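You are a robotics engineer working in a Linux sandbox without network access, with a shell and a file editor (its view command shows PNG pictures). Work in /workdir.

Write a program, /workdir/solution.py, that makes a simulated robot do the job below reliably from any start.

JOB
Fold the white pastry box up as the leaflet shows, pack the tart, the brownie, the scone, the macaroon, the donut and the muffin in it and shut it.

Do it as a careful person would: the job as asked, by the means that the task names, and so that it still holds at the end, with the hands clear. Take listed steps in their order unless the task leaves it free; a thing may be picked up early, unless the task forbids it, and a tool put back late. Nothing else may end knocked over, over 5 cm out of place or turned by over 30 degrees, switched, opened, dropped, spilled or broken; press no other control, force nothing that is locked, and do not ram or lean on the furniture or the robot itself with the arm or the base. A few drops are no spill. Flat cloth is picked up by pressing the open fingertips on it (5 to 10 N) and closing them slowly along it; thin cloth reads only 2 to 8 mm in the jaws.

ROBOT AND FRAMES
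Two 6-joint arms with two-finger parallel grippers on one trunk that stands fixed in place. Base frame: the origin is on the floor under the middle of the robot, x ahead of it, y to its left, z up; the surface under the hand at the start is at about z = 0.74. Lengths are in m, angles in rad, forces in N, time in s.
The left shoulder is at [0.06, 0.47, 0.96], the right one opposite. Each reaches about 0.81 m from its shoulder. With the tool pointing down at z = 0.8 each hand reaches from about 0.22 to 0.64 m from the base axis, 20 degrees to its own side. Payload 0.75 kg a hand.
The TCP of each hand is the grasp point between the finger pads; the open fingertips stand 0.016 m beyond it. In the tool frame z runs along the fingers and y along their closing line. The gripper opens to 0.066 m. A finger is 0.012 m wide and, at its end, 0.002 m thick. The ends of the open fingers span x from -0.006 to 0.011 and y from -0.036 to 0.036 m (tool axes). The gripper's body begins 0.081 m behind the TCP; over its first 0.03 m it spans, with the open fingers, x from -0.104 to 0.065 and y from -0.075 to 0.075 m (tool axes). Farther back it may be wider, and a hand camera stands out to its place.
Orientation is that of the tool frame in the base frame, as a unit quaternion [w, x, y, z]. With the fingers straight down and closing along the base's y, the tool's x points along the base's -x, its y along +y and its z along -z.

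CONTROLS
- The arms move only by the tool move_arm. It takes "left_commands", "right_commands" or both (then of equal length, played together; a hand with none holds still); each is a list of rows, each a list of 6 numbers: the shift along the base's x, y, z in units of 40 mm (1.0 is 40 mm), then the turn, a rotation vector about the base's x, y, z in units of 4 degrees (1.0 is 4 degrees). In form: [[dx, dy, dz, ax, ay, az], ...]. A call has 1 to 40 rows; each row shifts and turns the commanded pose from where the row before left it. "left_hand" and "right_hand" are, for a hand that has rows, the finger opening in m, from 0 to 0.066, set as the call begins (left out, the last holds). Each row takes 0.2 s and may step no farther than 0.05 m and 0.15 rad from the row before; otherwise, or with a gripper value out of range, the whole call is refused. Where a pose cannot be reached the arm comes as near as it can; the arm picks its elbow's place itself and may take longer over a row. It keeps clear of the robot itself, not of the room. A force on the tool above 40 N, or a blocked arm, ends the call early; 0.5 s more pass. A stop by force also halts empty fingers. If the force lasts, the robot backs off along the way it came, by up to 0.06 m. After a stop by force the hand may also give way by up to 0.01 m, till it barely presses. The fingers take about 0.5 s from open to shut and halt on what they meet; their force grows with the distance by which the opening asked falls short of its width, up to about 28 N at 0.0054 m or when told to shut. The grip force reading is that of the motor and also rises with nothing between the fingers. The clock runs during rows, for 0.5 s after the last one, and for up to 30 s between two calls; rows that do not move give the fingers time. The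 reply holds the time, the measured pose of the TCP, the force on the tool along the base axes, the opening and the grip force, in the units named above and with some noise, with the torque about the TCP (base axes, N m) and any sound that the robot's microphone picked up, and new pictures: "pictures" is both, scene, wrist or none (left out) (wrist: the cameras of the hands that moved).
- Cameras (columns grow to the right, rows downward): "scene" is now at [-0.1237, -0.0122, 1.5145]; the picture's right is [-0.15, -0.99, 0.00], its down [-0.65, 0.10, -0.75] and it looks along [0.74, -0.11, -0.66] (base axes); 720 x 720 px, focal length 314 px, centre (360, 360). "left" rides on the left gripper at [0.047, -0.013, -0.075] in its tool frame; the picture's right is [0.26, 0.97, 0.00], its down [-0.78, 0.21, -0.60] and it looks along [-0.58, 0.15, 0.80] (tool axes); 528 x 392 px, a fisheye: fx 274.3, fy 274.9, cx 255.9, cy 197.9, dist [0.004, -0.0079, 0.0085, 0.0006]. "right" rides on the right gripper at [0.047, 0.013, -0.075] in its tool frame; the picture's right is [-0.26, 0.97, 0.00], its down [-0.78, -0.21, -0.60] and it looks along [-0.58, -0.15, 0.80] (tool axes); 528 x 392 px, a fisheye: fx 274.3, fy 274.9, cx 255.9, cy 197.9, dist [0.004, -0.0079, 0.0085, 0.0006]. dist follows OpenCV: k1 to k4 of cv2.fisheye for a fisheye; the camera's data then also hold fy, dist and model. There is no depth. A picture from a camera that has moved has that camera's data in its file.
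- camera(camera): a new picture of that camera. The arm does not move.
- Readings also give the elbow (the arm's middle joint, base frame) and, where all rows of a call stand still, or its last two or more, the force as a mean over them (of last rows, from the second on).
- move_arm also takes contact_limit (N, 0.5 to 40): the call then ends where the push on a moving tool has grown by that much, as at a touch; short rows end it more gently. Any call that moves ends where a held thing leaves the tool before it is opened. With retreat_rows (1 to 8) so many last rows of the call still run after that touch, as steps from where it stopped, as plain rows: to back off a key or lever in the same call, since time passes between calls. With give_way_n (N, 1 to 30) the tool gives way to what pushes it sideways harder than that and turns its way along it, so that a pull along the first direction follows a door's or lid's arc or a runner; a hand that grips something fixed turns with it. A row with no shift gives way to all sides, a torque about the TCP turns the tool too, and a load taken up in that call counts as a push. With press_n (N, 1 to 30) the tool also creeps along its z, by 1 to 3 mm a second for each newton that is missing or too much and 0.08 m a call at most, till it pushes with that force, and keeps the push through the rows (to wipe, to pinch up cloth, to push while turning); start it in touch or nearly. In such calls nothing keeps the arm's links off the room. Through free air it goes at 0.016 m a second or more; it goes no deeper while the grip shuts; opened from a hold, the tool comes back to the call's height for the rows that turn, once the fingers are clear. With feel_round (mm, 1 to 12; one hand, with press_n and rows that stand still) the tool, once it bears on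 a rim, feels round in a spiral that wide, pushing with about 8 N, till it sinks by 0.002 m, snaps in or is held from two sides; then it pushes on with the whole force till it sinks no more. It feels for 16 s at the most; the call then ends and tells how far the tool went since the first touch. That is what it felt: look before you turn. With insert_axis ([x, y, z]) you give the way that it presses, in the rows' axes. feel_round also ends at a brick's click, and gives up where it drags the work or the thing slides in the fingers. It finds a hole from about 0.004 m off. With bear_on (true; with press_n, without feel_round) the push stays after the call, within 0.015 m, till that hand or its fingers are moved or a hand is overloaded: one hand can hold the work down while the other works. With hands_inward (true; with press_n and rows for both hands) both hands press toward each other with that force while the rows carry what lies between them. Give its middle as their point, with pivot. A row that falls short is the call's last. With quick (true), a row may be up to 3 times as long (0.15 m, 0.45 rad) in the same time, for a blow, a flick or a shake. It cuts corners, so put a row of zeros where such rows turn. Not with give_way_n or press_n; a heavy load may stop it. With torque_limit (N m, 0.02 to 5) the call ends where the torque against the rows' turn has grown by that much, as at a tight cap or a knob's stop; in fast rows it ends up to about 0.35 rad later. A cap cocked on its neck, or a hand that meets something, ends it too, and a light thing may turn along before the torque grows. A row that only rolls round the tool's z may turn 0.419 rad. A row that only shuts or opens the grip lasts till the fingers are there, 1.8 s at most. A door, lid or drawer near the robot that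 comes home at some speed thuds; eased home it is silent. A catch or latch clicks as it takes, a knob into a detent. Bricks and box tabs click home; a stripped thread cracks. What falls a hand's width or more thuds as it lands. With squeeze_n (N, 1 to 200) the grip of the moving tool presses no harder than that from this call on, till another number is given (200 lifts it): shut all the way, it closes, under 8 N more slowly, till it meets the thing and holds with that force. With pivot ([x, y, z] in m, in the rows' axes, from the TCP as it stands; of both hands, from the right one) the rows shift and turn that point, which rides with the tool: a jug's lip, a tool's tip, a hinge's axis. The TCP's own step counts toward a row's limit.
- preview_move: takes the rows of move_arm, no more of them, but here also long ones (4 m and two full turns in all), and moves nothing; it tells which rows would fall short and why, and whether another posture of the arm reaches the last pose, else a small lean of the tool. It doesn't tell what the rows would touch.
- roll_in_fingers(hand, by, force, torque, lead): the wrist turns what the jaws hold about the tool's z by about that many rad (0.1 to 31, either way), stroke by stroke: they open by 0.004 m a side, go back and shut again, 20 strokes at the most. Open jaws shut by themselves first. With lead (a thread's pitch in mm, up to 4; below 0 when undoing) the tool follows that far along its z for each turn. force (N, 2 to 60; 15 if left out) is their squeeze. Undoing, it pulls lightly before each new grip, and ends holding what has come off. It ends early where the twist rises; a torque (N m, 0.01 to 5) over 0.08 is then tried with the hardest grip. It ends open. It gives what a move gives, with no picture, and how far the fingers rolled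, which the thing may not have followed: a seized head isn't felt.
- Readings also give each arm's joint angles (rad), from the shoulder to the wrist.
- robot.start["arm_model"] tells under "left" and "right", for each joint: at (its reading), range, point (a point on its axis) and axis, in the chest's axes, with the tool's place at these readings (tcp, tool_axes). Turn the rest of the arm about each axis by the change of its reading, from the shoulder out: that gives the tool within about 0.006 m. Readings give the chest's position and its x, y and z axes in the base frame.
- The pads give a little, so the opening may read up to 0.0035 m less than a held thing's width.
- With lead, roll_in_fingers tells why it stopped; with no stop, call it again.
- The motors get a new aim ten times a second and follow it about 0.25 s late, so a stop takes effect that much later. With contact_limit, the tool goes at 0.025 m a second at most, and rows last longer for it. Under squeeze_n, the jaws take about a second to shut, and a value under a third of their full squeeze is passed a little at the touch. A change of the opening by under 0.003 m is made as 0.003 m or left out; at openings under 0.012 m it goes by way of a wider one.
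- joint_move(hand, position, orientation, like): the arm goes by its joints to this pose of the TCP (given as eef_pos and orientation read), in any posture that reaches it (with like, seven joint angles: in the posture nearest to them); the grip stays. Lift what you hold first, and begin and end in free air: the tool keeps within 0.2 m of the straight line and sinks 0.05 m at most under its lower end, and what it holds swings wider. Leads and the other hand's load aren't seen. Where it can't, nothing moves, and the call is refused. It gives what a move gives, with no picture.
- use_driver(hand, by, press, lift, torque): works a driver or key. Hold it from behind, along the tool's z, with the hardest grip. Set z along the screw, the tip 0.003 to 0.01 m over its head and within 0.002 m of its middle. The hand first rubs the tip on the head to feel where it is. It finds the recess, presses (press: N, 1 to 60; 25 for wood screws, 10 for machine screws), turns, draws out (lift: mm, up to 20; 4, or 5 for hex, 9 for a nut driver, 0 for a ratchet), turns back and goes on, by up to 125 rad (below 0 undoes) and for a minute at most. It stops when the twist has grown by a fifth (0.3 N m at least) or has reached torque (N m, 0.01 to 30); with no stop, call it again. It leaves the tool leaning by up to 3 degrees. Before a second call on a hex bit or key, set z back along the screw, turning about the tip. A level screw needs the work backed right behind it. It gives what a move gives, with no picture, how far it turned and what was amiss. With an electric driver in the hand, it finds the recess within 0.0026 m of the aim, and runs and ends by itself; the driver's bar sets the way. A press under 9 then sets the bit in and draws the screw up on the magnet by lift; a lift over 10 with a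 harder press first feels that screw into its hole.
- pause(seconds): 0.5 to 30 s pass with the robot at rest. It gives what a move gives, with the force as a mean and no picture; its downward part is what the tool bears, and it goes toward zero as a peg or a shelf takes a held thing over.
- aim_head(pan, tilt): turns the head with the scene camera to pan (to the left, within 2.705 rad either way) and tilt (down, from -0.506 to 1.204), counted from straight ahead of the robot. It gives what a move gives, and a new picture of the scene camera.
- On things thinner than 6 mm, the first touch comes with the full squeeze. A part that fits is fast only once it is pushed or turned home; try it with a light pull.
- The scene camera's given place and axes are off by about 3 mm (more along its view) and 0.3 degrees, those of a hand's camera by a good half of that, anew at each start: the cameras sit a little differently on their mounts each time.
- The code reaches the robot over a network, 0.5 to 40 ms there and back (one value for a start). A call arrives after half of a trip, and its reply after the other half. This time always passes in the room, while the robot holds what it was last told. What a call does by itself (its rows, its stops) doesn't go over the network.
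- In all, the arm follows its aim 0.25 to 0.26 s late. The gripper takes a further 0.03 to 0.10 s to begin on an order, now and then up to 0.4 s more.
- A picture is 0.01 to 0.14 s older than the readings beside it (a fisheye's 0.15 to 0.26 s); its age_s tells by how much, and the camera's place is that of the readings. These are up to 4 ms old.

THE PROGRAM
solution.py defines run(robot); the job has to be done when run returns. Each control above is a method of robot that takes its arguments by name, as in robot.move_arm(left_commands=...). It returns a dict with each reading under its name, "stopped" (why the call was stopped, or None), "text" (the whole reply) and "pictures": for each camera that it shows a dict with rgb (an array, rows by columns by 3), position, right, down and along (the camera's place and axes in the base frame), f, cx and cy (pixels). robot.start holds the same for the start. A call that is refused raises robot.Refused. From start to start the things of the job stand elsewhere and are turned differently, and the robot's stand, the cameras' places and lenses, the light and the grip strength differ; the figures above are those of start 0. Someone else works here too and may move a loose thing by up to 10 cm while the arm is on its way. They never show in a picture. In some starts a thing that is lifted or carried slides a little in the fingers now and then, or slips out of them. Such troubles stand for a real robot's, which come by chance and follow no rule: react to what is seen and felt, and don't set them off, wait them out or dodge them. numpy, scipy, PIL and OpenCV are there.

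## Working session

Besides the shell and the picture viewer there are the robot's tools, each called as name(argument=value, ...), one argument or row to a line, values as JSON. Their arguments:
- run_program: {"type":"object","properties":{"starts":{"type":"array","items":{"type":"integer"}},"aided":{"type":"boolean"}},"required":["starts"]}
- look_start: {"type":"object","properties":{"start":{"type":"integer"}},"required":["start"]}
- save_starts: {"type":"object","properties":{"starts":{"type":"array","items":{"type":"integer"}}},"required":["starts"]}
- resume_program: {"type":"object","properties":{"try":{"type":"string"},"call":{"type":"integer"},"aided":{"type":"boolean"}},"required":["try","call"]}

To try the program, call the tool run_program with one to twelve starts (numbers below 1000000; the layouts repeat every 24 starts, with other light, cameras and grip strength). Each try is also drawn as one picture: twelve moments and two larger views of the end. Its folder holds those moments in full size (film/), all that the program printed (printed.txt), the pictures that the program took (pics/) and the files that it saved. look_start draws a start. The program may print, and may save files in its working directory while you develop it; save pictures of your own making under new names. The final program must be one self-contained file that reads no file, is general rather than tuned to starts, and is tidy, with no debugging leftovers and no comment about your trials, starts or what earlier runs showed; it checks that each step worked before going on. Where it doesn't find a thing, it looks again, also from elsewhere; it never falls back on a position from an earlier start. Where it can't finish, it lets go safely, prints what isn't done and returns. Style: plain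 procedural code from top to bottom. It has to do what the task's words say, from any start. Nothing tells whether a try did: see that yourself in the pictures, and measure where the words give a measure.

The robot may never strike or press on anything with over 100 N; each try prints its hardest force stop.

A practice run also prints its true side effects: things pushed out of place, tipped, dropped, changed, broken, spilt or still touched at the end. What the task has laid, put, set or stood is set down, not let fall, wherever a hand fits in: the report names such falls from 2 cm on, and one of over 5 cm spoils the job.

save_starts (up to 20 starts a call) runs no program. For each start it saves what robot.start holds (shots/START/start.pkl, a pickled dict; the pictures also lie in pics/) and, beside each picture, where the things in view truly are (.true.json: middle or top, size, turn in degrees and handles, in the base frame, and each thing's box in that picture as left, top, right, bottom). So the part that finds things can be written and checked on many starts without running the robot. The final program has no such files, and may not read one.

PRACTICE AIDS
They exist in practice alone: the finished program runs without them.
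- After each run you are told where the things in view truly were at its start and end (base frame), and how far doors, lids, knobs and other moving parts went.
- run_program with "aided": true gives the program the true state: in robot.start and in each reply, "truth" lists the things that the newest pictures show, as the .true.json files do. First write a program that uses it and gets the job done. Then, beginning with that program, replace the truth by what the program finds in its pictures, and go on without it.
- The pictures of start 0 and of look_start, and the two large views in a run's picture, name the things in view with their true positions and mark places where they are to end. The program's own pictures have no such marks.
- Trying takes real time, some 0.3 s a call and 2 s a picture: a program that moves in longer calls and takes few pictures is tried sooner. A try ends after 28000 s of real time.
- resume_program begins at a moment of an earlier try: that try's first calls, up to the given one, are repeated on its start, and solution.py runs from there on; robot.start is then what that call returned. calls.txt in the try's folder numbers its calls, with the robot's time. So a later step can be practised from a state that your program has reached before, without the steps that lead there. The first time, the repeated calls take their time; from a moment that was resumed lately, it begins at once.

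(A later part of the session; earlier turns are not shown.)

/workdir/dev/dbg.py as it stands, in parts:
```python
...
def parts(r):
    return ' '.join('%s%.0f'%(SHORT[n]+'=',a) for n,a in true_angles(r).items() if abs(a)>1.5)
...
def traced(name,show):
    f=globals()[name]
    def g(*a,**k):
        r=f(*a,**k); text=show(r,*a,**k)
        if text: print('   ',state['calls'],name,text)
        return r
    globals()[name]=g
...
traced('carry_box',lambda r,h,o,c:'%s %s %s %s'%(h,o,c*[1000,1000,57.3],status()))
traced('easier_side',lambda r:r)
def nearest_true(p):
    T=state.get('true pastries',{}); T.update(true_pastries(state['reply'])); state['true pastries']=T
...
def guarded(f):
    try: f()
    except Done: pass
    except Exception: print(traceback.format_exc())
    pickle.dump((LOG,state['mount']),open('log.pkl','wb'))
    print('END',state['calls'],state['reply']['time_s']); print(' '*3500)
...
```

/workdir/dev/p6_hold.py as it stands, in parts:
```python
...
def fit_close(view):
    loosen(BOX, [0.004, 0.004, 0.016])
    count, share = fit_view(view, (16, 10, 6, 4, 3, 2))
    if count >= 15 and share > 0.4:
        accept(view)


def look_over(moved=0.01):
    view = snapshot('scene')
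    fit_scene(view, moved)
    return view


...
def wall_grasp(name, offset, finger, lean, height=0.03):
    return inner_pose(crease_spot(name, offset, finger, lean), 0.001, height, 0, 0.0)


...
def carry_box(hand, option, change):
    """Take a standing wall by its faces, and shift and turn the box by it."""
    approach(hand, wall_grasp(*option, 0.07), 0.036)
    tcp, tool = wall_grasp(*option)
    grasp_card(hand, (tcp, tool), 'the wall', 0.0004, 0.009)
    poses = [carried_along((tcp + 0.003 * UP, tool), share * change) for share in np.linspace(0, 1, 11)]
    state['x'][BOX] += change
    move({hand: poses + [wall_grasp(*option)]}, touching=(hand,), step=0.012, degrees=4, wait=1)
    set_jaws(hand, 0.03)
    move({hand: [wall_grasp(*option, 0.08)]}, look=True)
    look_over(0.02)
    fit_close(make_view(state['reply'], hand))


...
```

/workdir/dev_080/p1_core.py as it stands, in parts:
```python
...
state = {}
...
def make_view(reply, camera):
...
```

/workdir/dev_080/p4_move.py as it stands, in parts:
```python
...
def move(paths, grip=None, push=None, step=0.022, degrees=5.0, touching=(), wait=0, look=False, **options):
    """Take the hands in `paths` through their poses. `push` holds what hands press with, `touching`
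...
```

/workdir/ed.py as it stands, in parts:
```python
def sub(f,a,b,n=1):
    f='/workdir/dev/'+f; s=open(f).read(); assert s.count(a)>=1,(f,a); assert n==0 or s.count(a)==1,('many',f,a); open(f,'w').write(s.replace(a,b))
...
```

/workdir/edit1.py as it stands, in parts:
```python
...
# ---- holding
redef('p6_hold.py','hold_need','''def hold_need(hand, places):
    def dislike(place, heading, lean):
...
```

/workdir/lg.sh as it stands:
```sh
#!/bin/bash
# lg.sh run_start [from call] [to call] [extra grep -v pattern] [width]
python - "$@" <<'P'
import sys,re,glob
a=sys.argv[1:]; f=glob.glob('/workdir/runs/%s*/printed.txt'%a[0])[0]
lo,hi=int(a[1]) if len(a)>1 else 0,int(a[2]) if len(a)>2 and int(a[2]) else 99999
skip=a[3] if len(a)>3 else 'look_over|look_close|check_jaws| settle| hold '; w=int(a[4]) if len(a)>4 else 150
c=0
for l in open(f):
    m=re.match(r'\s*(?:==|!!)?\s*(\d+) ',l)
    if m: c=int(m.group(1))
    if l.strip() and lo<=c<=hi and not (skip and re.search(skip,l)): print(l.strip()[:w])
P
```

run_program(
  starts=[0,1,3,5],
  aided=true,
)

```text
start 0: the program ran to its end; ended at 181 s after 100 calls; force stops 0; side effects: none; picture: runs/081_start0/film.png
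truly, at the start (base frame, m): white pastry box middle [0.47, 0.203, 0.741], turned 12.0 degrees; tart middle [0.448, -0.345, 0.751], turned -91.0 degrees; white pastry box inside top [0.47, 0.204, 0.742], turned 12.0 degrees; brownie middle [0.33, -0.317, 0.751], turned 6.0 degrees; scone middle [0.37, -0.136, 0.753], turned -136.0 degrees; macaroon middle [0.571, -0.08, 0.754], turned 81.0 degrees; donut middle [0.511, -0.225, 0.75], turned -161.0 degrees; muffin middle [0.486, -0.082, 0.755], turned -104.0 degrees; white pastry box left front ear middle [0.374, 0.048, 0.741], turned to -0.0 degrees (shut 90.0, open 0.0); white pastry box left side middle [0.346, 0.176, 0.741], turned to 0.0 degrees (shut 90.0, open 0.0); white pastry box front wall middle [0.498, 0.076, 0.741], turned to -0.0 degrees (shut 90.0, open 0.0); white pastry box wall top middle [0.504, 0.048, 0.741], turned to -0.0 degrees (shut 90.0, open 0.0); white pastry box inner wall middle [0.51, 0.021, 0.741], turned to -0.0 degrees (shut 90.0, open 0.0); white pastry box left back ear middle [0.318, 0.303, 0.741], turned to 0.0 degrees (shut 90.0, open 0.0)
truly, at the end (base frame, m): white pastry box middle [0.385, 0.259, 0.741], turned -8.0 degrees; tart middle [0.448, -0.345, 0.751], turned -91.0 degrees; white pastry box inside top [0.386, 0.26, 0.742], turned -8.0 degrees; brownie middle [0.33, -0.317, 0.751], turned 6.0 degrees; scone middle [0.37, -0.136, 0.753], turned -136.0 degrees; macaroon middle [0.571, -0.08, 0.754], turned 81.0 degrees; donut middle [0.511, -0.225, 0.75], turned -161.0 degrees; muffin middle [0.486, -0.082, 0.755], turned -104.0 degrees; white pastry box left side middle [0.285, 0.272, 0.767], turned to 90.1 degrees (shut 90.0, open 0.0); white pastry box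 left front ear middle [0.25, 0.151, 0.767], turned to -39.6 degrees (shut 90.0, open 0.0); white pastry box left back ear middle [0.284, 0.397, 0.767], turned to -40.5 degrees (shut 90.0, open 0.0); white pastry box front wall middle [0.368, 0.129, 0.741], turned to 0.3 degrees (shut 90.0, open 0.0); white pastry box back wall middle [0.403, 0.388, 0.741], turned to 0.0 degrees (shut 90.0, open 0.0); white pastry box wall top middle [0.364, 0.101, 0.741], turned to -0.4 degrees (shut 90.0, open 0.0); white pastry box inner wall middle [0.361, 0.073, 0.741], turned to 0.4 degrees (shut 90.0, open 0.0); white pastry box right side middle [0.511, 0.242, 0.741], turned to 0.0 degrees (shut 90.0, open 0.0)
truly, parts that move: white pastry box left front ear turns from 90 (shut) to 0 (open) degrees: -0 at the start, -80 to -0 on the way, -39.6 at the end; white pastry box left side turns from 90 (shut) to 0 (open) degrees: 0 at the start, 0 to 167.1 on the way, 90.1 at the end; white pastry box front wall turns from 90 (shut) to 0 (open) degrees: -0 at the start, -2.4 to 0.3 on the way, 0.3 at the end; white pastry box wall top turns from 90 (shut) to 0 (open) degrees: -0 at the start, -0.5 to 1.5 on the way, -0.4 at the end; white pastry box inner wall turns from 90 (shut) to 0 (open) degrees: -0 at the start, -0 to 1.8 on the way, 0.4 at the end; white pastry box left back ear turns from 90 (shut) to 0 (open) degrees: 0 at the start, -81.9 to 0 on the way, -40.5 at the end; white pastry box left lid wing turns from 90 (shut) to 0 (open) degrees: 0 at the start, 0 to 0 on the way, 0 at the end; white pastry box lid turns from 90 (shut) to 0 (open) degrees: 0 at the start, 0 to 0 on the way, 0 at the end

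start 1: the program ran to its end; ended at 216 s after 115 calls; force stops 0; side effects: none; picture: runs/081_start1/film.png
truly, at the start (base frame, m): white pastry box middle [0.389, 0.153, 0.741], turned -1.0 degrees; tart middle [0.364, -0.335, 0.751], turned 4.0 degrees; white pastry box inside top [0.389, 0.155, 0.742], turned -1.0 degrees; brownie middle [0.437, -0.236, 0.751], turned -175.0 degrees; scone middle [0.372, -0.115, 0.753], turned 76.0 degrees; macaroon middle [0.519, -0.281, 0.754], turned -94.0 degrees; donut middle [0.53, -0.145, 0.75], turned 88.0 degrees; muffin middle [0.644, -0.179, 0.755], turned -60.0 degrees; white pastry box front wall middle [0.386, 0.023, 0.741], turned to -0.0 degrees (shut 90.0, open 0.0); white pastry box wall top middle [0.386, -0.006, 0.741], turned to -0.0 degrees (shut 90.0, open 0.0); white pastry box inner wall middle [0.385, -0.034, 0.741], turned to -0.0 degrees (shut 90.0, open 0.0); white pastry box left front ear middle [0.26, 0.024, 0.741], turned to -0.0 degrees (shut 90.0, open 0.0); white pastry box left side middle [0.262, 0.156, 0.741], turned to 0.0 degrees (shut 90.0, open 0.0); white pastry box right front ear middle [0.513, 0.02, 0.741], turned to -0.0 degrees (shut 90.0, open 0.0); white pastry box right side middle [0.516, 0.151, 0.741], turned to 0.0 degrees (shut 90.0, open 0.0); white pastry box back wall middle [0.391, 0.284, 0.741], turned to -0.0 degrees (shut 90.0, open 0.0)
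truly, at the end (base frame, m): white pastry box middle [0.386, 0.244, 0.741], turned -7.0 degrees; tart middle [0.364, -0.335, 0.751], turned 4.0 degrees; white pastry box inside top [0.386, 0.245, 0.742], turned -7.0 degrees; brownie middle [0.437, -0.236, 0.751], turned -175.0 degrees; scone middle [0.372, -0.115, 0.753], turned 76.0 degrees; macaroon middle [0.519, -0.281, 0.754], turned -94.0 degrees; donut middle [0.53, -0.145, 0.75], turned 88.0 degrees; muffin middle [0.644, -0.179, 0.755], turned -60.0 degrees; white pastry box left side middle [0.286, 0.256, 0.767], turned to 90.3 degrees (shut 90.0, open 0.0); white pastry box left front ear middle [0.251, 0.137, 0.767], turned to -45.2 degrees (shut 90.0, open 0.0); white pastry box left back ear middle [0.281, 0.379, 0.767], turned to -45.6 degrees (shut 90.0, open 0.0); white pastry box front wall middle [0.371, 0.114, 0.741], turned to 0.1 degrees (shut 90.0, open 0.0); white pastry box back wall middle [0.402, 0.374, 0.741], turned to -0.3 degrees (shut 90.0, open 0.0); white pastry box wall top middle [0.367, 0.086, 0.741], turned to -0.3 degrees (shut 90.0, open 0.0); white pastry box inner wall middle [0.364, 0.058, 0.741], turned to 0.2 degrees (shut 90.0, open 0.0); white pastry box right side middle [0.512, 0.229, 0.741], turned to 0.0 degrees (shut 90.0, open 0.0)
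truly, parts that move: white pastry box front wall turns from 90 (shut) to 0 (open) degrees: -0 at the start, -2.1 to 0.1 on the way, 0.1 at the end; white pastry box wall top turns from 90 (shut) to 0 (open) degrees: -0 at the start, -0.4 to 0.7 on the way, -0.3 at the end; white pastry box inner wall turns from 90 (shut) to 0 (open) degrees: -0 at the start, -0 to 1.1 on the way, 0.2 at the end; white pastry box left front ear turns from 90 (shut) to 0 (open) degrees: -0 at the start, -81.9 to -0 on the way, -45.2 at the end; white pastry box left side turns from 90 (shut) to 0 (open) degrees: 0 at the start, 0 to 167.7 on the way, 90.3 at the end; white pastry box right front ear turns from 90 (shut) to 0 (open) degrees: -0 at the start, -0 to -0 on the way, 0 at the end; white pastry box right side turns from 90 (shut) to 0 (open) degrees: 0 at the start, 0 to 0 on the way, 0 at the end; white pastry box back wall turns from 90 (shut) to 0 (open) degrees: -0 at the start, -0.3 to -0 on the way, -0.3 at the end

start 3: the program ran to its end; ended at 215 s after 126 calls; force stops 0; side effects: none; picture: runs/081_start3/film.png
truly, at the start (base frame, m): white pastry box middle [0.394, 0.226, 0.741], turned -14.0 degrees; tart middle [0.508, -0.334, 0.751], turned -10.0 degrees; white pastry box inside top [0.394, 0.228, 0.742], turned -14.0 degrees; brownie middle [0.551, -0.239, 0.751], turned -77.0 degrees; scone middle [0.362, -0.361, 0.753], turned 103.0 degrees; macaroon middle [0.407, -0.111, 0.754], turned 39.0 degrees; donut middle [0.318, -0.099, 0.75], turned 16.0 degrees; muffin middle [0.536, -0.063, 0.755], turned 125.0 degrees; white pastry box wall top middle [0.356, 0.072, 0.741], turned to -0.0 degrees (shut 90.0, open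 0.0); white pastry box front wall middle [0.363, 0.1, 0.741], turned to -0.0 degrees (shut 90.0, open 0.0); white pastry box inner wall middle [0.349, 0.045, 0.741], turned to -0.0 degrees (shut 90.0, open 0.0); white pastry box left front ear middle [0.239, 0.129, 0.741], turned to -0.0 degrees (shut 90.0, open 0.0); white pastry box right front ear middle [0.486, 0.068, 0.741], turned to -0.0 degrees (shut 90.0, open 0.0); white pastry box left side middle [0.271, 0.257, 0.741], turned to -0.0 degrees (shut 90.0, open 0.0); white pastry box right side middle [0.517, 0.196, 0.741], turned to 0.0 degrees (shut 90.0, open 0.0); white pastry box back wall middle [0.425, 0.353, 0.741], turned to -0.0 degrees (shut 90.0, open 0.0)
truly, at the end (base frame, m): white pastry box middle [0.385, 0.243, 0.741], turned -7.0 degrees; tart middle [0.508, -0.334, 0.751], turned -10.0 degrees; white pastry box inside top [0.385, 0.244, 0.742], turned -7.0 degrees; brownie middle [0.551, -0.239, 0.751], turned -77.0 degrees; scone middle [0.362, -0.361, 0.753], turned 103.0 degrees; macaroon middle [0.407, -0.111, 0.754], turned 39.0 degrees; donut middle [0.318, -0.099, 0.75], turned 16.0 degrees; muffin middle [0.536, -0.063, 0.755], turned 125.0 degrees; white pastry box left side middle [0.284, 0.255, 0.767], turned to 89.9 degrees (shut 90.0, open 0.0); white pastry box left front ear middle [0.25, 0.134, 0.767], turned to -42.5 degrees (shut 90.0, open 0.0); white pastry box left back ear middle [0.28, 0.379, 0.767], turned to -43.1 degrees (shut 90.0, open 0.0); white pastry box front wall middle [0.369, 0.113, 0.741], turned to 0.1 degrees (shut 90.0, open 0.0); white pastry box back wall middle [0.4, 0.373, 0.741], turned to 0.0 degrees (shut 90.0, open 0.0); white pastry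 box wall top middle [0.366, 0.085, 0.741], turned to -0.3 degrees (shut 90.0, open 0.0); white pastry box inner wall middle [0.362, 0.057, 0.741], turned to 0.3 degrees (shut 90.0, open 0.0); white pastry box right side middle [0.511, 0.228, 0.741], turned to 0.0 degrees (shut 90.0, open 0.0)
truly, parts that move: white pastry box wall top turns from 90 (shut) to 0 (open) degrees: -0 at the start, -0.3 to 0.7 on the way, -0.3 at the end; white pastry box front wall turns from 90 (shut) to 0 (open) degrees: -0 at the start, -2 to 0.1 on the way, 0.1 at the end; white pastry box inner wall turns from 90 (shut) to 0 (open) degrees: -0 at the start, -0 to 1 on the way, 0.3 at the end; white pastry box left front ear turns from 90 (shut) to 0 (open) degrees: -0 at the start, -81.6 to -0 on the way, -42.5 at the end; white pastry box right front ear turns from 90 (shut) to 0 (open) degrees: -0 at the start, -0 to -0 on the way, 0 at the end; white pastry box left side turns from 90 (shut) to 0 (open) degrees: -0 at the start, -0 to 167.5 on the way, 89.9 at the end; white pastry box right side turns from 90 (shut) to 0 (open) degrees: 0 at the start, 0 to 0.1 on the way, 0 at the end; white pastry box back wall turns from 90 (shut) to 0 (open) degrees: -0 at the start, -0 to -0 on the way, 0 at the end

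start 5: the program ran to its end; ended at 249 s after 139 calls; force stops 0; side effects: none; picture: runs/081_start5/film.png
truly, at the start (base frame, m): white pastry box middle [0.415, 0.226, 0.741], turned -4.0 degrees; tart middle [0.314, -0.241, 0.751], turned -155.0 degrees; white pastry box inside top [0.415, 0.227, 0.742], turned -4.0 degrees; brownie middle [0.333, -0.323, 0.751], turned -35.0 degrees; scone middle [0.337, -0.135, 0.753], turned -80.0 degrees; macaroon middle [0.547, -0.065, 0.754], turned -7.0 degrees; donut middle [0.428, -0.306, 0.75], turned 150.0 degrees; muffin middle [0.493, -0.182, 0.755], turned 65.0 degrees; white pastry box left front ear middle [0.28, 0.103, 0.741], turned to -0.0 degrees (shut 90.0, open 0.0); white pastry box front wall middle [0.406, 0.095, 0.741], turned to -0.0 degrees (shut 90.0, open 0.0); white pastry box wall top middle [0.405, 0.067, 0.741], turned to -0.0 degrees (shut 90.0, open 0.0); white pastry box inner wall middle [0.403, 0.039, 0.741], turned to -0.0 degrees (shut 90.0, open 0.0); white pastry box left side middle [0.288, 0.234, 0.741], turned to 0.0 degrees (shut 90.0, open 0.0); white pastry box right front ear middle [0.533, 0.086, 0.741], turned to -0.0 degrees (shut 90.0, open 0.0); white pastry box right side middle [0.542, 0.217, 0.741], turned to 0.0 degrees (shut 90.0, open 0.0); white pastry box left back ear middle [0.298, 0.364, 0.741], turned to 0.0 degrees (shut 90.0, open 0.0)
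truly, at the end (base frame, m): white pastry box middle [0.383, 0.235, 0.741], turned -8.0 degrees; tart middle [0.314, -0.241, 0.751], turned -155.0 degrees; white pastry box inside top [0.384, 0.237, 0.742], turned -8.0 degrees; brownie middle [0.333, -0.323, 0.751], turned -35.0 degrees; scone middle [0.337, -0.135, 0.753], turned -80.0 degrees; macaroon middle [0.547, -0.065, 0.754], turned -7.0 degrees; donut middle [0.428, -0.306, 0.75], turned 150.0 degrees; muffin middle [0.493, -0.182, 0.755], turned 65.0 degrees; white pastry box left side middle [0.283, 0.249, 0.767], turned to 89.7 degrees (shut 90.0, open 0.0); white pastry box left front ear middle [0.247, 0.129, 0.767], turned to -43.4 degrees (shut 90.0, open 0.0); white pastry box left back ear middle [0.28, 0.373, 0.767], turned to -43.9 degrees (shut 90.0, open 0.0); white pastry box front wall middle [0.366, 0.106, 0.741], turned to 0.1 degrees (shut 90.0, open 0.0); white pastry box back wall middle [0.401, 0.365, 0.741], turned to 0.0 degrees (shut 90.0, open 0.0); white pastry box wall top middle [0.362, 0.078, 0.741], turned to -0.3 degrees (shut 90.0, open 0.0); white pastry box inner wall middle [0.359, 0.05, 0.741], turned to 0.3 degrees (shut 90.0, open 0.0); white pastry box right side middle [0.509, 0.218, 0.741], turned to 0.1 degrees (shut 90.0, open 0.0)
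truly, parts that move: white pastry box left front ear turns from 90 (shut) to 0 (open) degrees: -0 at the start, -81.9 to -0 on the way, -43.4 at the end; white pastry box front wall turns from 90 (shut) to 0 (open) degrees: -0 at the start, -0.5 to 0.1 on the way, 0.1 at the end; white pastry box wall top turns from 90 (shut) to 0 (open) degrees: -0 at the start, -0.4 to -0 on the way, -0.3 at the end; white pastry box inner wall turns from 90 (shut) to 0 (open) degrees: -0 at the start, -0 to 0.5 on the way, 0.3 at the end; white pastry box left side turns from 90 (shut) to 0 (open) degrees: 0 at the start, 0 to 168.1 on the way, 89.7 at the end; white pastry box right front ear turns from 90 (shut) to 0 (open) degrees: -0 at the start, -0 to 0.3 on the way, 0.2 at the end; white pastry box right side turns from 90 (shut) to 0 (open) degrees: 0 at the start, 0 to 0.1 on the way, 0.1 at the end; white pastry box left back ear turns from 90 (shut) to 0 (open) degrees: 0 at the start, -81.9 to 0 on the way, -43.9 at the end
```

```bash
cd /workdir; ./lg.sh 081_start0 20 0 'look_over|check_jaws' 170; for s in 1 3 5; do echo; ./lg.sh 081_start$s 20 0 'look_over|check_jaws| settle| hold |peek|==' 130 | tail -22; done
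```

```text
20 peek cpu 4  box(467,205,12.5) err(-2.5,1.1,0.2)
== 20 t=40 choosing a side wall ()
22 find_pastries tar(451,-341)e(3,4)0.91 sco(364,-131)e(-6,5)0.86 muf(481,-77)e(-5,5)0.85 bro(328,-311)e(-2,6)0.80sq don(511,-221)e(0,4)0.71 mac(559,-74)e(-12,6)0.70
22 easier_side side-
23 peek cpu 2  box(467,204,12.5) err(-2.5,1.0,0.2)
== 23 t=45 making room for a side wall ()
24 find_pastries tar(451,-341)e(3,4)0.91 sco(364,-131)e(-6,5)0.86 muf(481,-77)e(-5,5)0.85 bro(322,-314)e(-8,3)0.81 don(511,-221)e(0,4)0.71 mac(559,-74)e(-12,6)0.66
24 move_box [467.3 204.4  12.5]
25 peek cpu 1  box(467,204,12.5) err(-2.5,1.1,0.2)
== 25 t=45 folding up a side wall ('side-',)
25 settle [ 0. -1.  0.]
27 look_close left box(467,207,12.6) err(-2.8,3.5,0.3) s0.0/0.0
40 look_close left box(471,209,12.9) err(-2.6,1.5,0.1) s0.0/0.9
40 settle [ 0. -1.  0.]
53 look_close left box(479,211,13.8) err(-1.8,0.9,0.4) s0.0/3.4
53 settle [ 0. -1.  0.]
67 look_close left box(486,215,14.4) err(-2.5,2.2,0.5) s0.0/12.6
67 settle [  0.1  -1.  -10.  -18. ]
73 hold right [1.3 1.8]
75 look_close left box(485,217,14.3) err(-4.3,3.7,0.3) s0.0/13.6
85 judge 0 [310, 205, 92, 74] box(488,215,14.0) err(-1.3,1.3,0.2) fe-=-40 s-=97 be-=-41
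86 peek cpu 5 fe-=-40 s-=97 be-=-41 box(488,215,14.0) err(-1.3,1.3,0.2)
== 86 t=140 making room for the other side wall ()
92 find_pastries tar(451,-341)e(3,4)0.91 sco(364,-131)e(-6,5)0.86 muf(481,-77)e(-5,5)0.85 bro(328,-311)e(-2,6)0.79sq don(511,-221)e(0,4)0.71 mac(559,-74)e(-12,6)0.70
94 look_close left box(489,215,13.9) err(-0.4,1.4,0.1) s0.0/93.1
Traceback (most recent call last):
File "solution.py", line 2639, in guarded
try: f()
~^^
File "solution.py", line 2653, in <lambda>
guarded(lambda: resumed(robot) if robot.start['time_s']>0.01 else _run(Spy(robot)))
~~~~^^^^^^^^^^^^
File "solution.py", line 2525, in run
do_job()
~~~~~~^^
File "solution.py", line 2495, in do_job
attempt('making room for the other side wall', lambda: make_room(side_needs(second, ear_needs())))
~~~~~~~^^^^^^^^^^^^^^^^^^^^^^^^^^^^^^^^^^^^^^^^^^^^^^^^^^^^^^^^^^^^^^^^^^^^^^^^^^^^^^^^^^^^^^^^^^^
File "solution.py", line 2630, in attempt
r=_attempt(what,step,*arguments)
File "solution.py", line 2483, in attempt
return step(*arguments)
File "solution.py", line 2495, in <lambda>
attempt('making room for the other side wall', lambda: make_room(side_needs(second, ear_needs())))
~~~~~~~~~^^^^^^^^^^^^^^^^^^^^^^^^^^^^^^^^^
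File "solution.py", line 1514, in make_room
move_box(path[-1])
~~~~~~~~^^^^^^^^^^
File "solution.py", line 2597, in g
r=f(*a,**k); text=show(r,*a,**k)
File "solution.py", line 1424, in move_box
(drag_box if flat else carry_box)(hand, option, share * change)
~~~~~~~~~~~~~~~~~~~~~~~~~~~~~~~~~^^^^^^^^^^^^^^^^^^^^^^^^^^^^^^
File "solution.py", line 2597, in g
r=f(*a,**k); text=show(r,*a,**k)
File "solution.py", line 1395, in carry_box
fit_close(make_view(state['reply'], hand))
~~~~~~~~~^^^^^^^^^^^^^^^^^^^^^^
File "solution.py", line 133, in make_view
picture = reply['pictures'][camera]
~~~~~~~~~~~~~~~~~^^^^^^^^
KeyError: 'left'
END 100 180.6

return step(*arguments)
File "solution.py", line 2495, in <lambda>
attempt('making room for the other side wall', lambda: make_room(side_needs(second, ear_needs())))
~~~~~~~~~^^^^^^^^^^^^^^^^^^^^^^^^^^^^^^^^^
File "solution.py", line 1514, in make_room
move_box(path[-1])
~~~~~~~~^^^^^^^^^^
File "solution.py", line 2597, in g
r=f(*a,**k); text=show(r,*a,**k)
File "solution.py", line 1424, in move_box
(drag_box if flat else carry_box)(hand, option, share * change)
~~~~~~~~~~~~~~~~~~~~~~~~~~~~~~~~~^^^^^^^^^^^^^^^^^^^^^^^^^^^^^^
File "solution.py", line 2597, in g
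r=f(*a,**k); text=show(r,*a,**k)
File "solution.py", line 1395, in carry_box
fit_close(make_view(state['reply'], hand))
~~~~~~~~~^^^^^^^^^^^^^^^^^^^^^^
File "solution.py", line 133, in make_view
picture = reply['pictures'][camera]
~~~~~~~~~~~~~~~~~^^^^^^^^
KeyError: 'left'
END 115 216.0

return step(*arguments)
File "solution.py", line 2495, in <lambda>
attempt('making room for the other side wall', lambda: make_room(side_needs(second, ear_needs())))
~~~~~~~~~^^^^^^^^^^^^^^^^^^^^^^^^^^^^^^^^^
File "solution.py", line 1514, in make_room
move_box(path[-1])
~~~~~~~~^^^^^^^^^^
File "solution.py", line 2597, in g
r=f(*a,**k); text=show(r,*a,**k)
File "solution.py", line 1424, in move_box
(drag_box if flat else carry_box)(hand, option, share * change)
~~~~~~~~~~~~~~~~~~~~~~~~~~~~~~~~~^^^^^^^^^^^^^^^^^^^^^^^^^^^^^^
File "solution.py", line 2597, in g
r=f(*a,**k); text=show(r,*a,**k)
File "solution.py", line 1395, in carry_box
fit_close(make_view(state['reply'], hand))
~~~~~~~~~^^^^^^^^^^^^^^^^^^^^^^
File "solution.py", line 133, in make_view
picture = reply['pictures'][camera]
~~~~~~~~~~~~~~~~~^^^^^^^^
KeyError: 'left'
END 126 215.1

return step(*arguments)
File "solution.py", line 2495, in <lambda>
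attempt('making room for the other side wall', lambda: make_room(side_needs(second, ear_needs())))
~~~~~~~~~^^^^^^^^^^^^^^^^^^^^^^^^^^^^^^^^^
File "solution.py", line 1514, in make_room
move_box(path[-1])
~~~~~~~~^^^^^^^^^^
File "solution.py", line 2597, in g
r=f(*a,**k); text=show(r,*a,**k)
File "solution.py", line 1424, in move_box
(drag_box if flat else carry_box)(hand, option, share * change)
~~~~~~~~~~~~~~~~~~~~~~~~~~~~~~~~~^^^^^^^^^^^^^^^^^^^^^^^^^^^^^^
File "solution.py", line 2597, in g
r=f(*a,**k); text=show(r,*a,**k)
File "solution.py", line 1395, in carry_box
fit_close(make_view(state['reply'], hand))
~~~~~~~~~^^^^^^^^^^^^^^^^^^^^^^
File "solution.py", line 133, in make_view
picture = reply['pictures'][camera]
~~~~~~~~~~~~~~~~~^^^^^^^^
KeyError: 'left'
END 139 249.5
```

```bash
cd /workdir; cat > edit2.py <<'E'
from ed import *
sub('p6_hold.py','''    move({hand: [wall_grasp(*option, 0.08)]}, look=True)
    look_over(0.02)
    fit_close(make_view(state['reply'], hand))
''','''    move({hand: [wall_grasp(*option, 0.08)]})
    look_over(0.02)
''')
sub('dbg.py',"print(traceback.format_exc())","print('CRASH',' | '.join(l.strip() for l in traceback.format_exc().split('\\n')[-9:] if l.strip(' ~^')))")
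sub('dbg.py',"traced('easier_side',lambda r:r)","""traced('easier_side',lambda r:r)
traced('pinch_up',lambda r,*a:'felt %.0f true %s'%(r,parts(state['reply'])))""")
E
python edit2.py; cat > sm.py <<'E'
import sys,re,glob
for a in sys.argv[1:]:
  for d in sorted(glob.glob('/workdir/runs/%s*'%a)):
    L=open(d+'/printed.txt').read().split('\n'); out=[]; c=0; lifts=[]; last=''
    for l in L:
        m=re.match(r'\s*(?:==|!!)?\s*(\d+) ',l)
        if m: c=int(m.group(1))
        l=l.strip()
        if not l: continue
        if ' pinch_up ' in l: lifts.append('p')
        elif 'look_close' in l and lifts and lifts[-1]=='p':
            v=[float(x) for x in re.search(r's(-?[\d.]+)/(-?[\d.]+)$',l).groups()]; lifts[-1]='%.0f'%max([x for x in v if x<60] or [0])
        elif l.startswith('=='):
            if lifts: out.append('lift:'+','.join(lifts)); lifts=[]
        elif ' peek ' in l: last=l
        elif l.startswith('!!'):
            if 'click' not in l: out.append(l[3:110])
        elif not m: out.append('@%d %s'%(c,l[:400 if 'CRASH' in l else 110]))
    print(d.split('/')[-1],'|',' | '.join(out),'|',last[:170])
E
./mke.sh e0.py; for s in 0 1 3 5; do ./lg.sh 081_start$s 20 0 x 200| grep -E 'look_close|settle' | sed -E 's/.*box\(([^)]*)\).* s[0-9.]+\/([0-9.]+)$/(\1) \2/' | tr '\n' ' '; echo; done
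```

```text
25 settle [ 0. -1.  0.] 40 settle [ 0. -1.  0.] 53 settle [ 0. -1.  0.] 67 settle [  0.1  -1.  -10.  -18. ] 
36 settle [ 0. -1.  0.] 51 settle [ 0. -1.  0.] 65 settle [ 0. -1.  0.] 80 settle [  0.1  -1.    0.  -18. ] 
36 settle [ 0. -1.  0.] 52 settle [ 0. -1.  0.] 66 settle [ 0. -1.  0.] 92 settle [  0.1  -1.    0.  -18. ] 
34 settle [ 0. -1.  0.] 51 settle [ 0. -1.  0.] 77 settle [ 0. -1.  0.] 106 settle [  0.1  -1.    0.  -18. ] 
```

run_program(
  starts=[0,1,3,5],
  aided=true,
)

```text
start 0: the program ran to its end; ended at 1285 s after 657 calls; force stops 0; side effects: none; picture: runs/082_start0/film.png
truly, at the start (base frame, m): white pastry box middle [0.47, 0.203, 0.741], turned 12.0 degrees; tart middle [0.448, -0.345, 0.751], turned -91.0 degrees; white pastry box inside top [0.47, 0.204, 0.742], turned 12.0 degrees; brownie middle [0.33, -0.317, 0.751], turned 6.0 degrees; scone middle [0.37, -0.136, 0.753], turned -136.0 degrees; macaroon middle [0.571, -0.08, 0.754], turned 81.0 degrees; donut middle [0.511, -0.225, 0.75], turned -161.0 degrees; muffin middle [0.486, -0.082, 0.755], turned -104.0 degrees; white pastry box left front ear middle [0.374, 0.048, 0.741], turned to -0.0 degrees (shut 90.0, open 0.0); white pastry box left side middle [0.346, 0.176, 0.741], turned to 0.0 degrees (shut 90.0, open 0.0); white pastry box front wall middle [0.498, 0.076, 0.741], turned to -0.0 degrees (shut 90.0, open 0.0); white pastry box wall top middle [0.504, 0.048, 0.741], turned to -0.0 degrees (shut 90.0, open 0.0); white pastry box inner wall middle [0.51, 0.021, 0.741], turned to -0.0 degrees (shut 90.0, open 0.0); white pastry box left back ear middle [0.318, 0.303, 0.741], turned to 0.0 degrees (shut 90.0, open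 0.0)
truly, at the end (base frame, m): white pastry box inside top [0.333, 0.015, 0.742], turned -3.0 degrees; macaroon middle [0.287, 0.026, 0.756], turned 157.0 degrees; white pastry box back wall middle [0.339, 0.119, 0.767], turned to 88.5 degrees (shut 90.0, open 0.0); white pastry box wall top middle [0.328, -0.088, 0.793], turned to 86.7 degrees (shut 90.0, open 0.0); white pastry box front wall middle [0.328, -0.091, 0.767], turned to 89.5 degrees (shut 90.0, open 0.0); white pastry box inner wall middle [0.328, -0.085, 0.768], turned to 92.5 degrees (shut 90.0, open 0.0)
truly, parts that move: white pastry box left front ear turns from 90 (shut) to 0 (open) degrees: -0 at the start, -81.3 to 152.6 on the way, 89.6 at the end; white pastry box left side turns from 90 (shut) to 0 (open) degrees: 0 at the start, 0 to 167.5 on the way, 90.2 at the end; white pastry box front wall turns from 90 (shut) to 0 (open) degrees: -0 at the start, -2.4 to 90.6 on the way, 89.5 at the end; white pastry box wall top turns from 90 (shut) to 0 (open) degrees: -0 at the start, -0.5 to 99.6 on the way, 86.7 at the end; white pastry box inner wall turns from 90 (shut) to 0 (open) degrees: -0 at the start, -0 to 106.8 on the way, 92.5 at the end; white pastry box left back ear turns from 90 (shut) to 0 (open) degrees: 0 at the start, -81.9 to 172 on the way, 97.8 at the end; white pastry box left lid wing turns from 90 (shut) to 0 (open) degrees: 0 at the start, -0.1 to 164.2 on the way, 97.6 at the end; white pastry box lid turns from 90 (shut) to 0 (open) degrees: 0 at the start, -4.7 to 93.3 on the way, 93.3 at the end

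start 1: the program ran to its end; ended at 352 s after 191 calls; force stops 0; side effects: none; picture: runs/082_start1/film.png
truly, at the start (base frame, m): white pastry box middle [0.389, 0.153, 0.741], turned -1.0 degrees; tart middle [0.364, -0.335, 0.751], turned 4.0 degrees; white pastry box inside top [0.389, 0.155, 0.742], turned -1.0 degrees; brownie middle [0.437, -0.236, 0.751], turned -175.0 degrees; scone middle [0.372, -0.115, 0.753], turned 76.0 degrees; macaroon middle [0.519, -0.281, 0.754], turned -94.0 degrees; donut middle [0.53, -0.145, 0.75], turned 88.0 degrees; muffin middle [0.644, -0.179, 0.755], turned -60.0 degrees; white pastry box front wall middle [0.386, 0.023, 0.741], turned to -0.0 degrees (shut 90.0, open 0.0); white pastry box wall top middle [0.386, -0.006, 0.741], turned to -0.0 degrees (shut 90.0, open 0.0); white pastry box inner wall middle [0.385, -0.034, 0.741], turned to -0.0 degrees (shut 90.0, open 0.0); white pastry box left front ear middle [0.26, 0.024, 0.741], turned to -0.0 degrees (shut 90.0, open 0.0); white pastry box left side middle [0.262, 0.156, 0.741], turned to 0.0 degrees (shut 90.0, open 0.0); white pastry box right front ear middle [0.513, 0.02, 0.741], turned to -0.0 degrees (shut 90.0, open 0.0); white pastry box right side middle [0.516, 0.151, 0.741], turned to 0.0 degrees (shut 90.0, open 0.0); white pastry box back wall middle [0.391, 0.284, 0.741], turned to -0.0 degrees (shut 90.0, open 0.0)
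truly, at the end (base frame, m): white pastry box middle [0.36, 0.251, 0.741], turned -6.0 degrees; tart middle [0.364, -0.335, 0.751], turned 4.0 degrees; white pastry box inside top [0.36, 0.252, 0.742], turned -6.0 degrees; brownie middle [0.437, -0.236, 0.751], turned -175.0 degrees; scone middle [0.372, -0.115, 0.753], turned 76.0 degrees; macaroon middle [0.519, -0.281, 0.754], turned -94.0 degrees; donut middle [0.53, -0.145, 0.75], turned 88.0 degrees; muffin middle [0.644, -0.179, 0.755], turned -60.0 degrees; white pastry box left front ear middle [0.227, 0.142, 0.767], turned to -46.8 degrees (shut 90.0, open 0.0); white pastry box front wall middle [0.347, 0.121, 0.741], turned to -0.0 degrees (shut 90.0, open 0.0); white pastry box wall top middle [0.344, 0.093, 0.741], turned to -0.1 degrees (shut 90.0, open 0.0); white pastry box inner wall middle [0.341, 0.065, 0.741], turned to 0.1 degrees (shut 90.0, open 0.0); white pastry box left side middle [0.26, 0.261, 0.767], turned to 91.6 degrees (shut 90.0, open 0.0); white pastry box right front ear middle [0.464, 0.118, 0.77], turned to -47.0 degrees (shut 90.0, open 0.0); white pastry box right side middle [0.456, 0.241, 0.767], turned to 100.8 degrees (shut 90.0, open 0.0); white pastry box left back ear middle [0.299, 0.364, 0.766], turned to 81.4 degrees (shut 90.0, open 0.0)
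truly, parts that move: white pastry box front wall turns from 90 (shut) to 0 (open) degrees: -0 at the start, -3 to 0.3 on the way, -0 at the end; white pastry box wall top turns from 90 (shut) to 0 (open) degrees: -0 at the start, -0.4 to 1 on the way, -0.1 at the end; white pastry box inner wall turns from 90 (shut) to 0 (open) degrees: -0 at the start, -0 to 1.6 on the way, 0.1 at the end; white pastry box left front ear turns from 90 (shut) to 0 (open) degrees: -0 at the start, -81.9 to -0 on the way, -46.8 at the end; white pastry box left side turns from 90 (shut) to 0 (open) degrees: 0 at the start, 0 to 167.9 on the way, 91.6 at the end; white pastry box right front ear turns from 90 (shut) to 0 (open) degrees: -0 at the start, -81.9 to 0.2 on the way, -47 at the end; white pastry box right side turns from 90 (shut) to 0 (open) degrees: 0 at the start, 0 to 168.2 on the way, 100.8 at the end; white pastry box back wall turns from 90 (shut) to 0 (open) degrees: -0 at the start, -0.5 to -0 on the way, -0 at the end

start 3: the program ran to its end; ended at 1120 s after 563 calls; force stops 0; side effects: none; picture: runs/082_start3/film.png
truly, at the start (base frame, m): white pastry box middle [0.394, 0.226, 0.741], turned -14.0 degrees; tart middle [0.508, -0.334, 0.751], turned -10.0 degrees; white pastry box inside top [0.394, 0.228, 0.742], turned -14.0 degrees; brownie middle [0.551, -0.239, 0.751], turned -77.0 degrees; scone middle [0.362, -0.361, 0.753], turned 103.0 degrees; macaroon middle [0.407, -0.111, 0.754], turned 39.0 degrees; donut middle [0.318, -0.099, 0.75], turned 16.0 degrees; muffin middle [0.536, -0.063, 0.755], turned 125.0 degrees; white pastry box wall top middle [0.356, 0.072, 0.741], turned to -0.0 degrees (shut 90.0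, open 0.0); white pastry box front wall middle [0.363, 0.1, 0.741], turned to -0.0 degrees (shut 90.0, open 0.0); white pastry box inner wall middle [0.349, 0.045, 0.741], turned to -0.0 degrees (shut 90.0, open 0.0); white pastry box left front ear middle [0.239, 0.129, 0.741], turned to -0.0 degrees (shut 90.0, open 0.0); white pastry box right front ear middle [0.486, 0.068, 0.741], turned to -0.0 degrees (shut 90.0, open 0.0); white pastry box left side middle [0.271, 0.257, 0.741], turned to -0.0 degrees (shut 90.0, open 0.0); white pastry box right side middle [0.517, 0.196, 0.741], turned to 0.0 degrees (shut 90.0, open 0.0); white pastry box back wall middle [0.425, 0.353, 0.741], turned to -0.0 degrees (shut 90.0, open 0.0)
truly, at the end (base frame, m): white pastry box inside top [0.349, 0.041, 0.742], turned -7.0 degrees; muffin middle [0.397, 0.103, 0.757], turned 140.0 degrees; white pastry box back wall middle [0.363, 0.144, 0.767], turned to 88.4 degrees (shut 90.0, open 0.0); white pastry box wall top middle [0.336, -0.062, 0.793], turned to 87.3 degrees (shut 90.0, open 0.0)
truly, parts that move: white pastry box wall top turns from 90 (shut) to 0 (open) degrees: -0 at the start, -0.4 to 102.8 on the way, 87.3 at the end; white pastry box front wall turns from 90 (shut) to 0 (open) degrees: -0 at the start, -5.1 to 90.6 on the way, 89.5 at the end; white pastry box inner wall turns from 90 (shut) to 0 (open) degrees: -0 at the start, -0 to 105.5 on the way, 91.9 at the end; white pastry box left front ear turns from 90 (shut) to 0 (open) degrees: -0 at the start, -78.1 to 151.9 on the way, 89.6 at the end; white pastry box right front ear turns from 90 (shut) to 0 (open) degrees: -0 at the start, -81.9 to 151.9 on the way, 89.6 at the end; white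 pastry box left side turns from 90 (shut) to 0 (open) degrees: -0 at the start, -0 to 166.9 on the way, 90.4 at the end; white pastry box right side turns from 90 (shut) to 0 (open) degrees: 0 at the start, 0 to 167.8 on the way, 90.1 at the end; white pastry box back wall turns from 90 (shut) to 0 (open) degrees: -0 at the start, -1.1 to 90.6 on the way, 88.4 at the end

start 5: the program ran to its end; ended at 1125 s after 572 calls; force stops 0; side effects: none; picture: runs/082_start5/film.png
truly, at the start (base frame, m): white pastry box middle [0.415, 0.226, 0.741], turned -4.0 degrees; tart middle [0.314, -0.241, 0.751], turned -155.0 degrees; white pastry box inside top [0.415, 0.227, 0.742], turned -4.0 degrees; brownie middle [0.333, -0.323, 0.751], turned -35.0 degrees; scone middle [0.337, -0.135, 0.753], turned -80.0 degrees; macaroon middle [0.547, -0.065, 0.754], turned -7.0 degrees; donut middle [0.428, -0.306, 0.75], turned 150.0 degrees; muffin middle [0.493, -0.182, 0.755], turned 65.0 degrees; white pastry box left front ear middle [0.28, 0.103, 0.741], turned to -0.0 degrees (shut 90.0, open 0.0); white pastry box front wall middle [0.406, 0.095, 0.741], turned to -0.0 degrees (shut 90.0, open 0.0); white pastry box wall top middle [0.405, 0.067, 0.741], turned to -0.0 degrees (shut 90.0, open 0.0); white pastry box inner wall middle [0.403, 0.039, 0.741], turned to -0.0 degrees (shut 90.0, open 0.0); white pastry box left side middle [0.288, 0.234, 0.741], turned to 0.0 degrees (shut 90.0, open 0.0); white pastry box right front ear middle [0.533, 0.086, 0.741], turned to -0.0 degrees (shut 90.0, open 0.0); white pastry box right side middle [0.542, 0.217, 0.741], turned to 0.0 degrees (shut 90.0, open 0.0); white pastry box left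 back ear middle [0.298, 0.364, 0.741], turned to 0.0 degrees (shut 90.0, open 0.0)
truly, at the end (base frame, m): white pastry box middle [0.348, 0.034, 0.741], turned -2.0 degrees; white pastry box inside top [0.348, 0.035, 0.742], turned -2.0 degrees; macaroon middle [0.394, 0.113, 0.756], turned 28.0 degrees; white pastry box back wall middle [0.352, 0.139, 0.767], turned to 88.6 degrees (shut 90.0, open 0.0); white pastry box wall top middle [0.344, -0.068, 0.793], turned to 86.1 degrees (shut 90.0, open 0.0)
truly, parts that move: white pastry box left front ear turns from 90 (shut) to 0 (open) degrees: -0 at the start, -81.9 to 151.6 on the way, 89.6 at the end; white pastry box front wall turns from 90 (shut) to 0 (open) degrees: -0 at the start, -3 to 90.6 on the way, 89.5 at the end; white pastry box wall top turns from 90 (shut) to 0 (open) degrees: -0 at the start, -0.3 to 99.9 on the way, 86.1 at the end; white pastry box inner wall turns from 90 (shut) to 0 (open) degrees: -0 at the start, -0 to 107.1 on the way, 93.1 at the end; white pastry box left side turns from 90 (shut) to 0 (open) degrees: 0 at the start, 0 to 167.9 on the way, 90.1 at the end; white pastry box right front ear turns from 90 (shut) to 0 (open) degrees: -0 at the start, -81.9 to 152.3 on the way, 89.6 at the end; white pastry box right side turns from 90 (shut) to 0 (open) degrees: 0 at the start, 0 to 168.1 on the way, 90.1 at the end; white pastry box left back ear turns from 90 (shut) to 0 (open) degrees: 0 at the start, -81.9 to 172 on the way, 97.5 at the end
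```

```bash
cd /workdir; python sm.py 082
```

```text
082_start0 | lift:3,13 | @160 folding up the other side wall: the side wall stays on the table | lift:-0,-0,0,1,1,4,10,12 | 416 ['stopped in row 5 (right hand): the held thing left the tool; the commanded pose is now the measured o | @528 raising the back wall: the back wall does not rise | @655 The box is folded, packed and shut. | @655 END 657 1285.3 | 655 peek cpu 3 B=88 T=87 F=90 I=92 fl=87 L=93 w-=98 s+=90 s-=90 box(331,16,-3.1)
082_start1 | lift:3,14 | lift:2,12 | 180 ["left hand out of reach, approached as far as the arm can: row 2 (row 2: the arm would meet the robot' | @191 CRASH r=f(*a,**k); text=show(r,*a,**k) | File "solution.py", line 1263, in judge | close, above = make_view(state['reply'], hand), snapshot('scene') | File "solution.py", line 133, in make_view | picture = reply['pictures'][camera] | KeyError: 'left' | @191 END 191 352.3 | 170 peek cpu 1 be-=82 s-=92 fe-=-47 box(360,246,-5.6) err(-0.0,-4.3,0.2)
082_start3 | lift:2,12 | lift:-1,2,11 | 162 ["left hand out of reach, approached as far as the arm can: row 4 (row 4: the arm would meet the robot' | @284 raising the front wall: the front wall stays down | 329 ['stopped in row 3 (right hand): the held thing left the tool; the commanded pose is now the measured o | @561 The box is folded, packed and shut. | @561 END 563 1119.9 | 561 peek cpu 4 B=88 T=87 F=90 I=92 fl=87 L=93 w+=100 w-=99 s+=90 s-=90 box(347,39,-7.8)
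082_start5 | lift:1,4,12 | lift:1,2,4,14 | 349 ['stopped in row 4 (right hand): the held thing left the tool; the commanded pose is now the measured o | @570 The box is folded, packed and shut. | @570 END 572 1125.1 | 570 peek cpu 4 B=89 T=86 F=90 I=93 fl=87 L=93 w-=99 s+=90 s-=90 box(346,40,-2.4)
```

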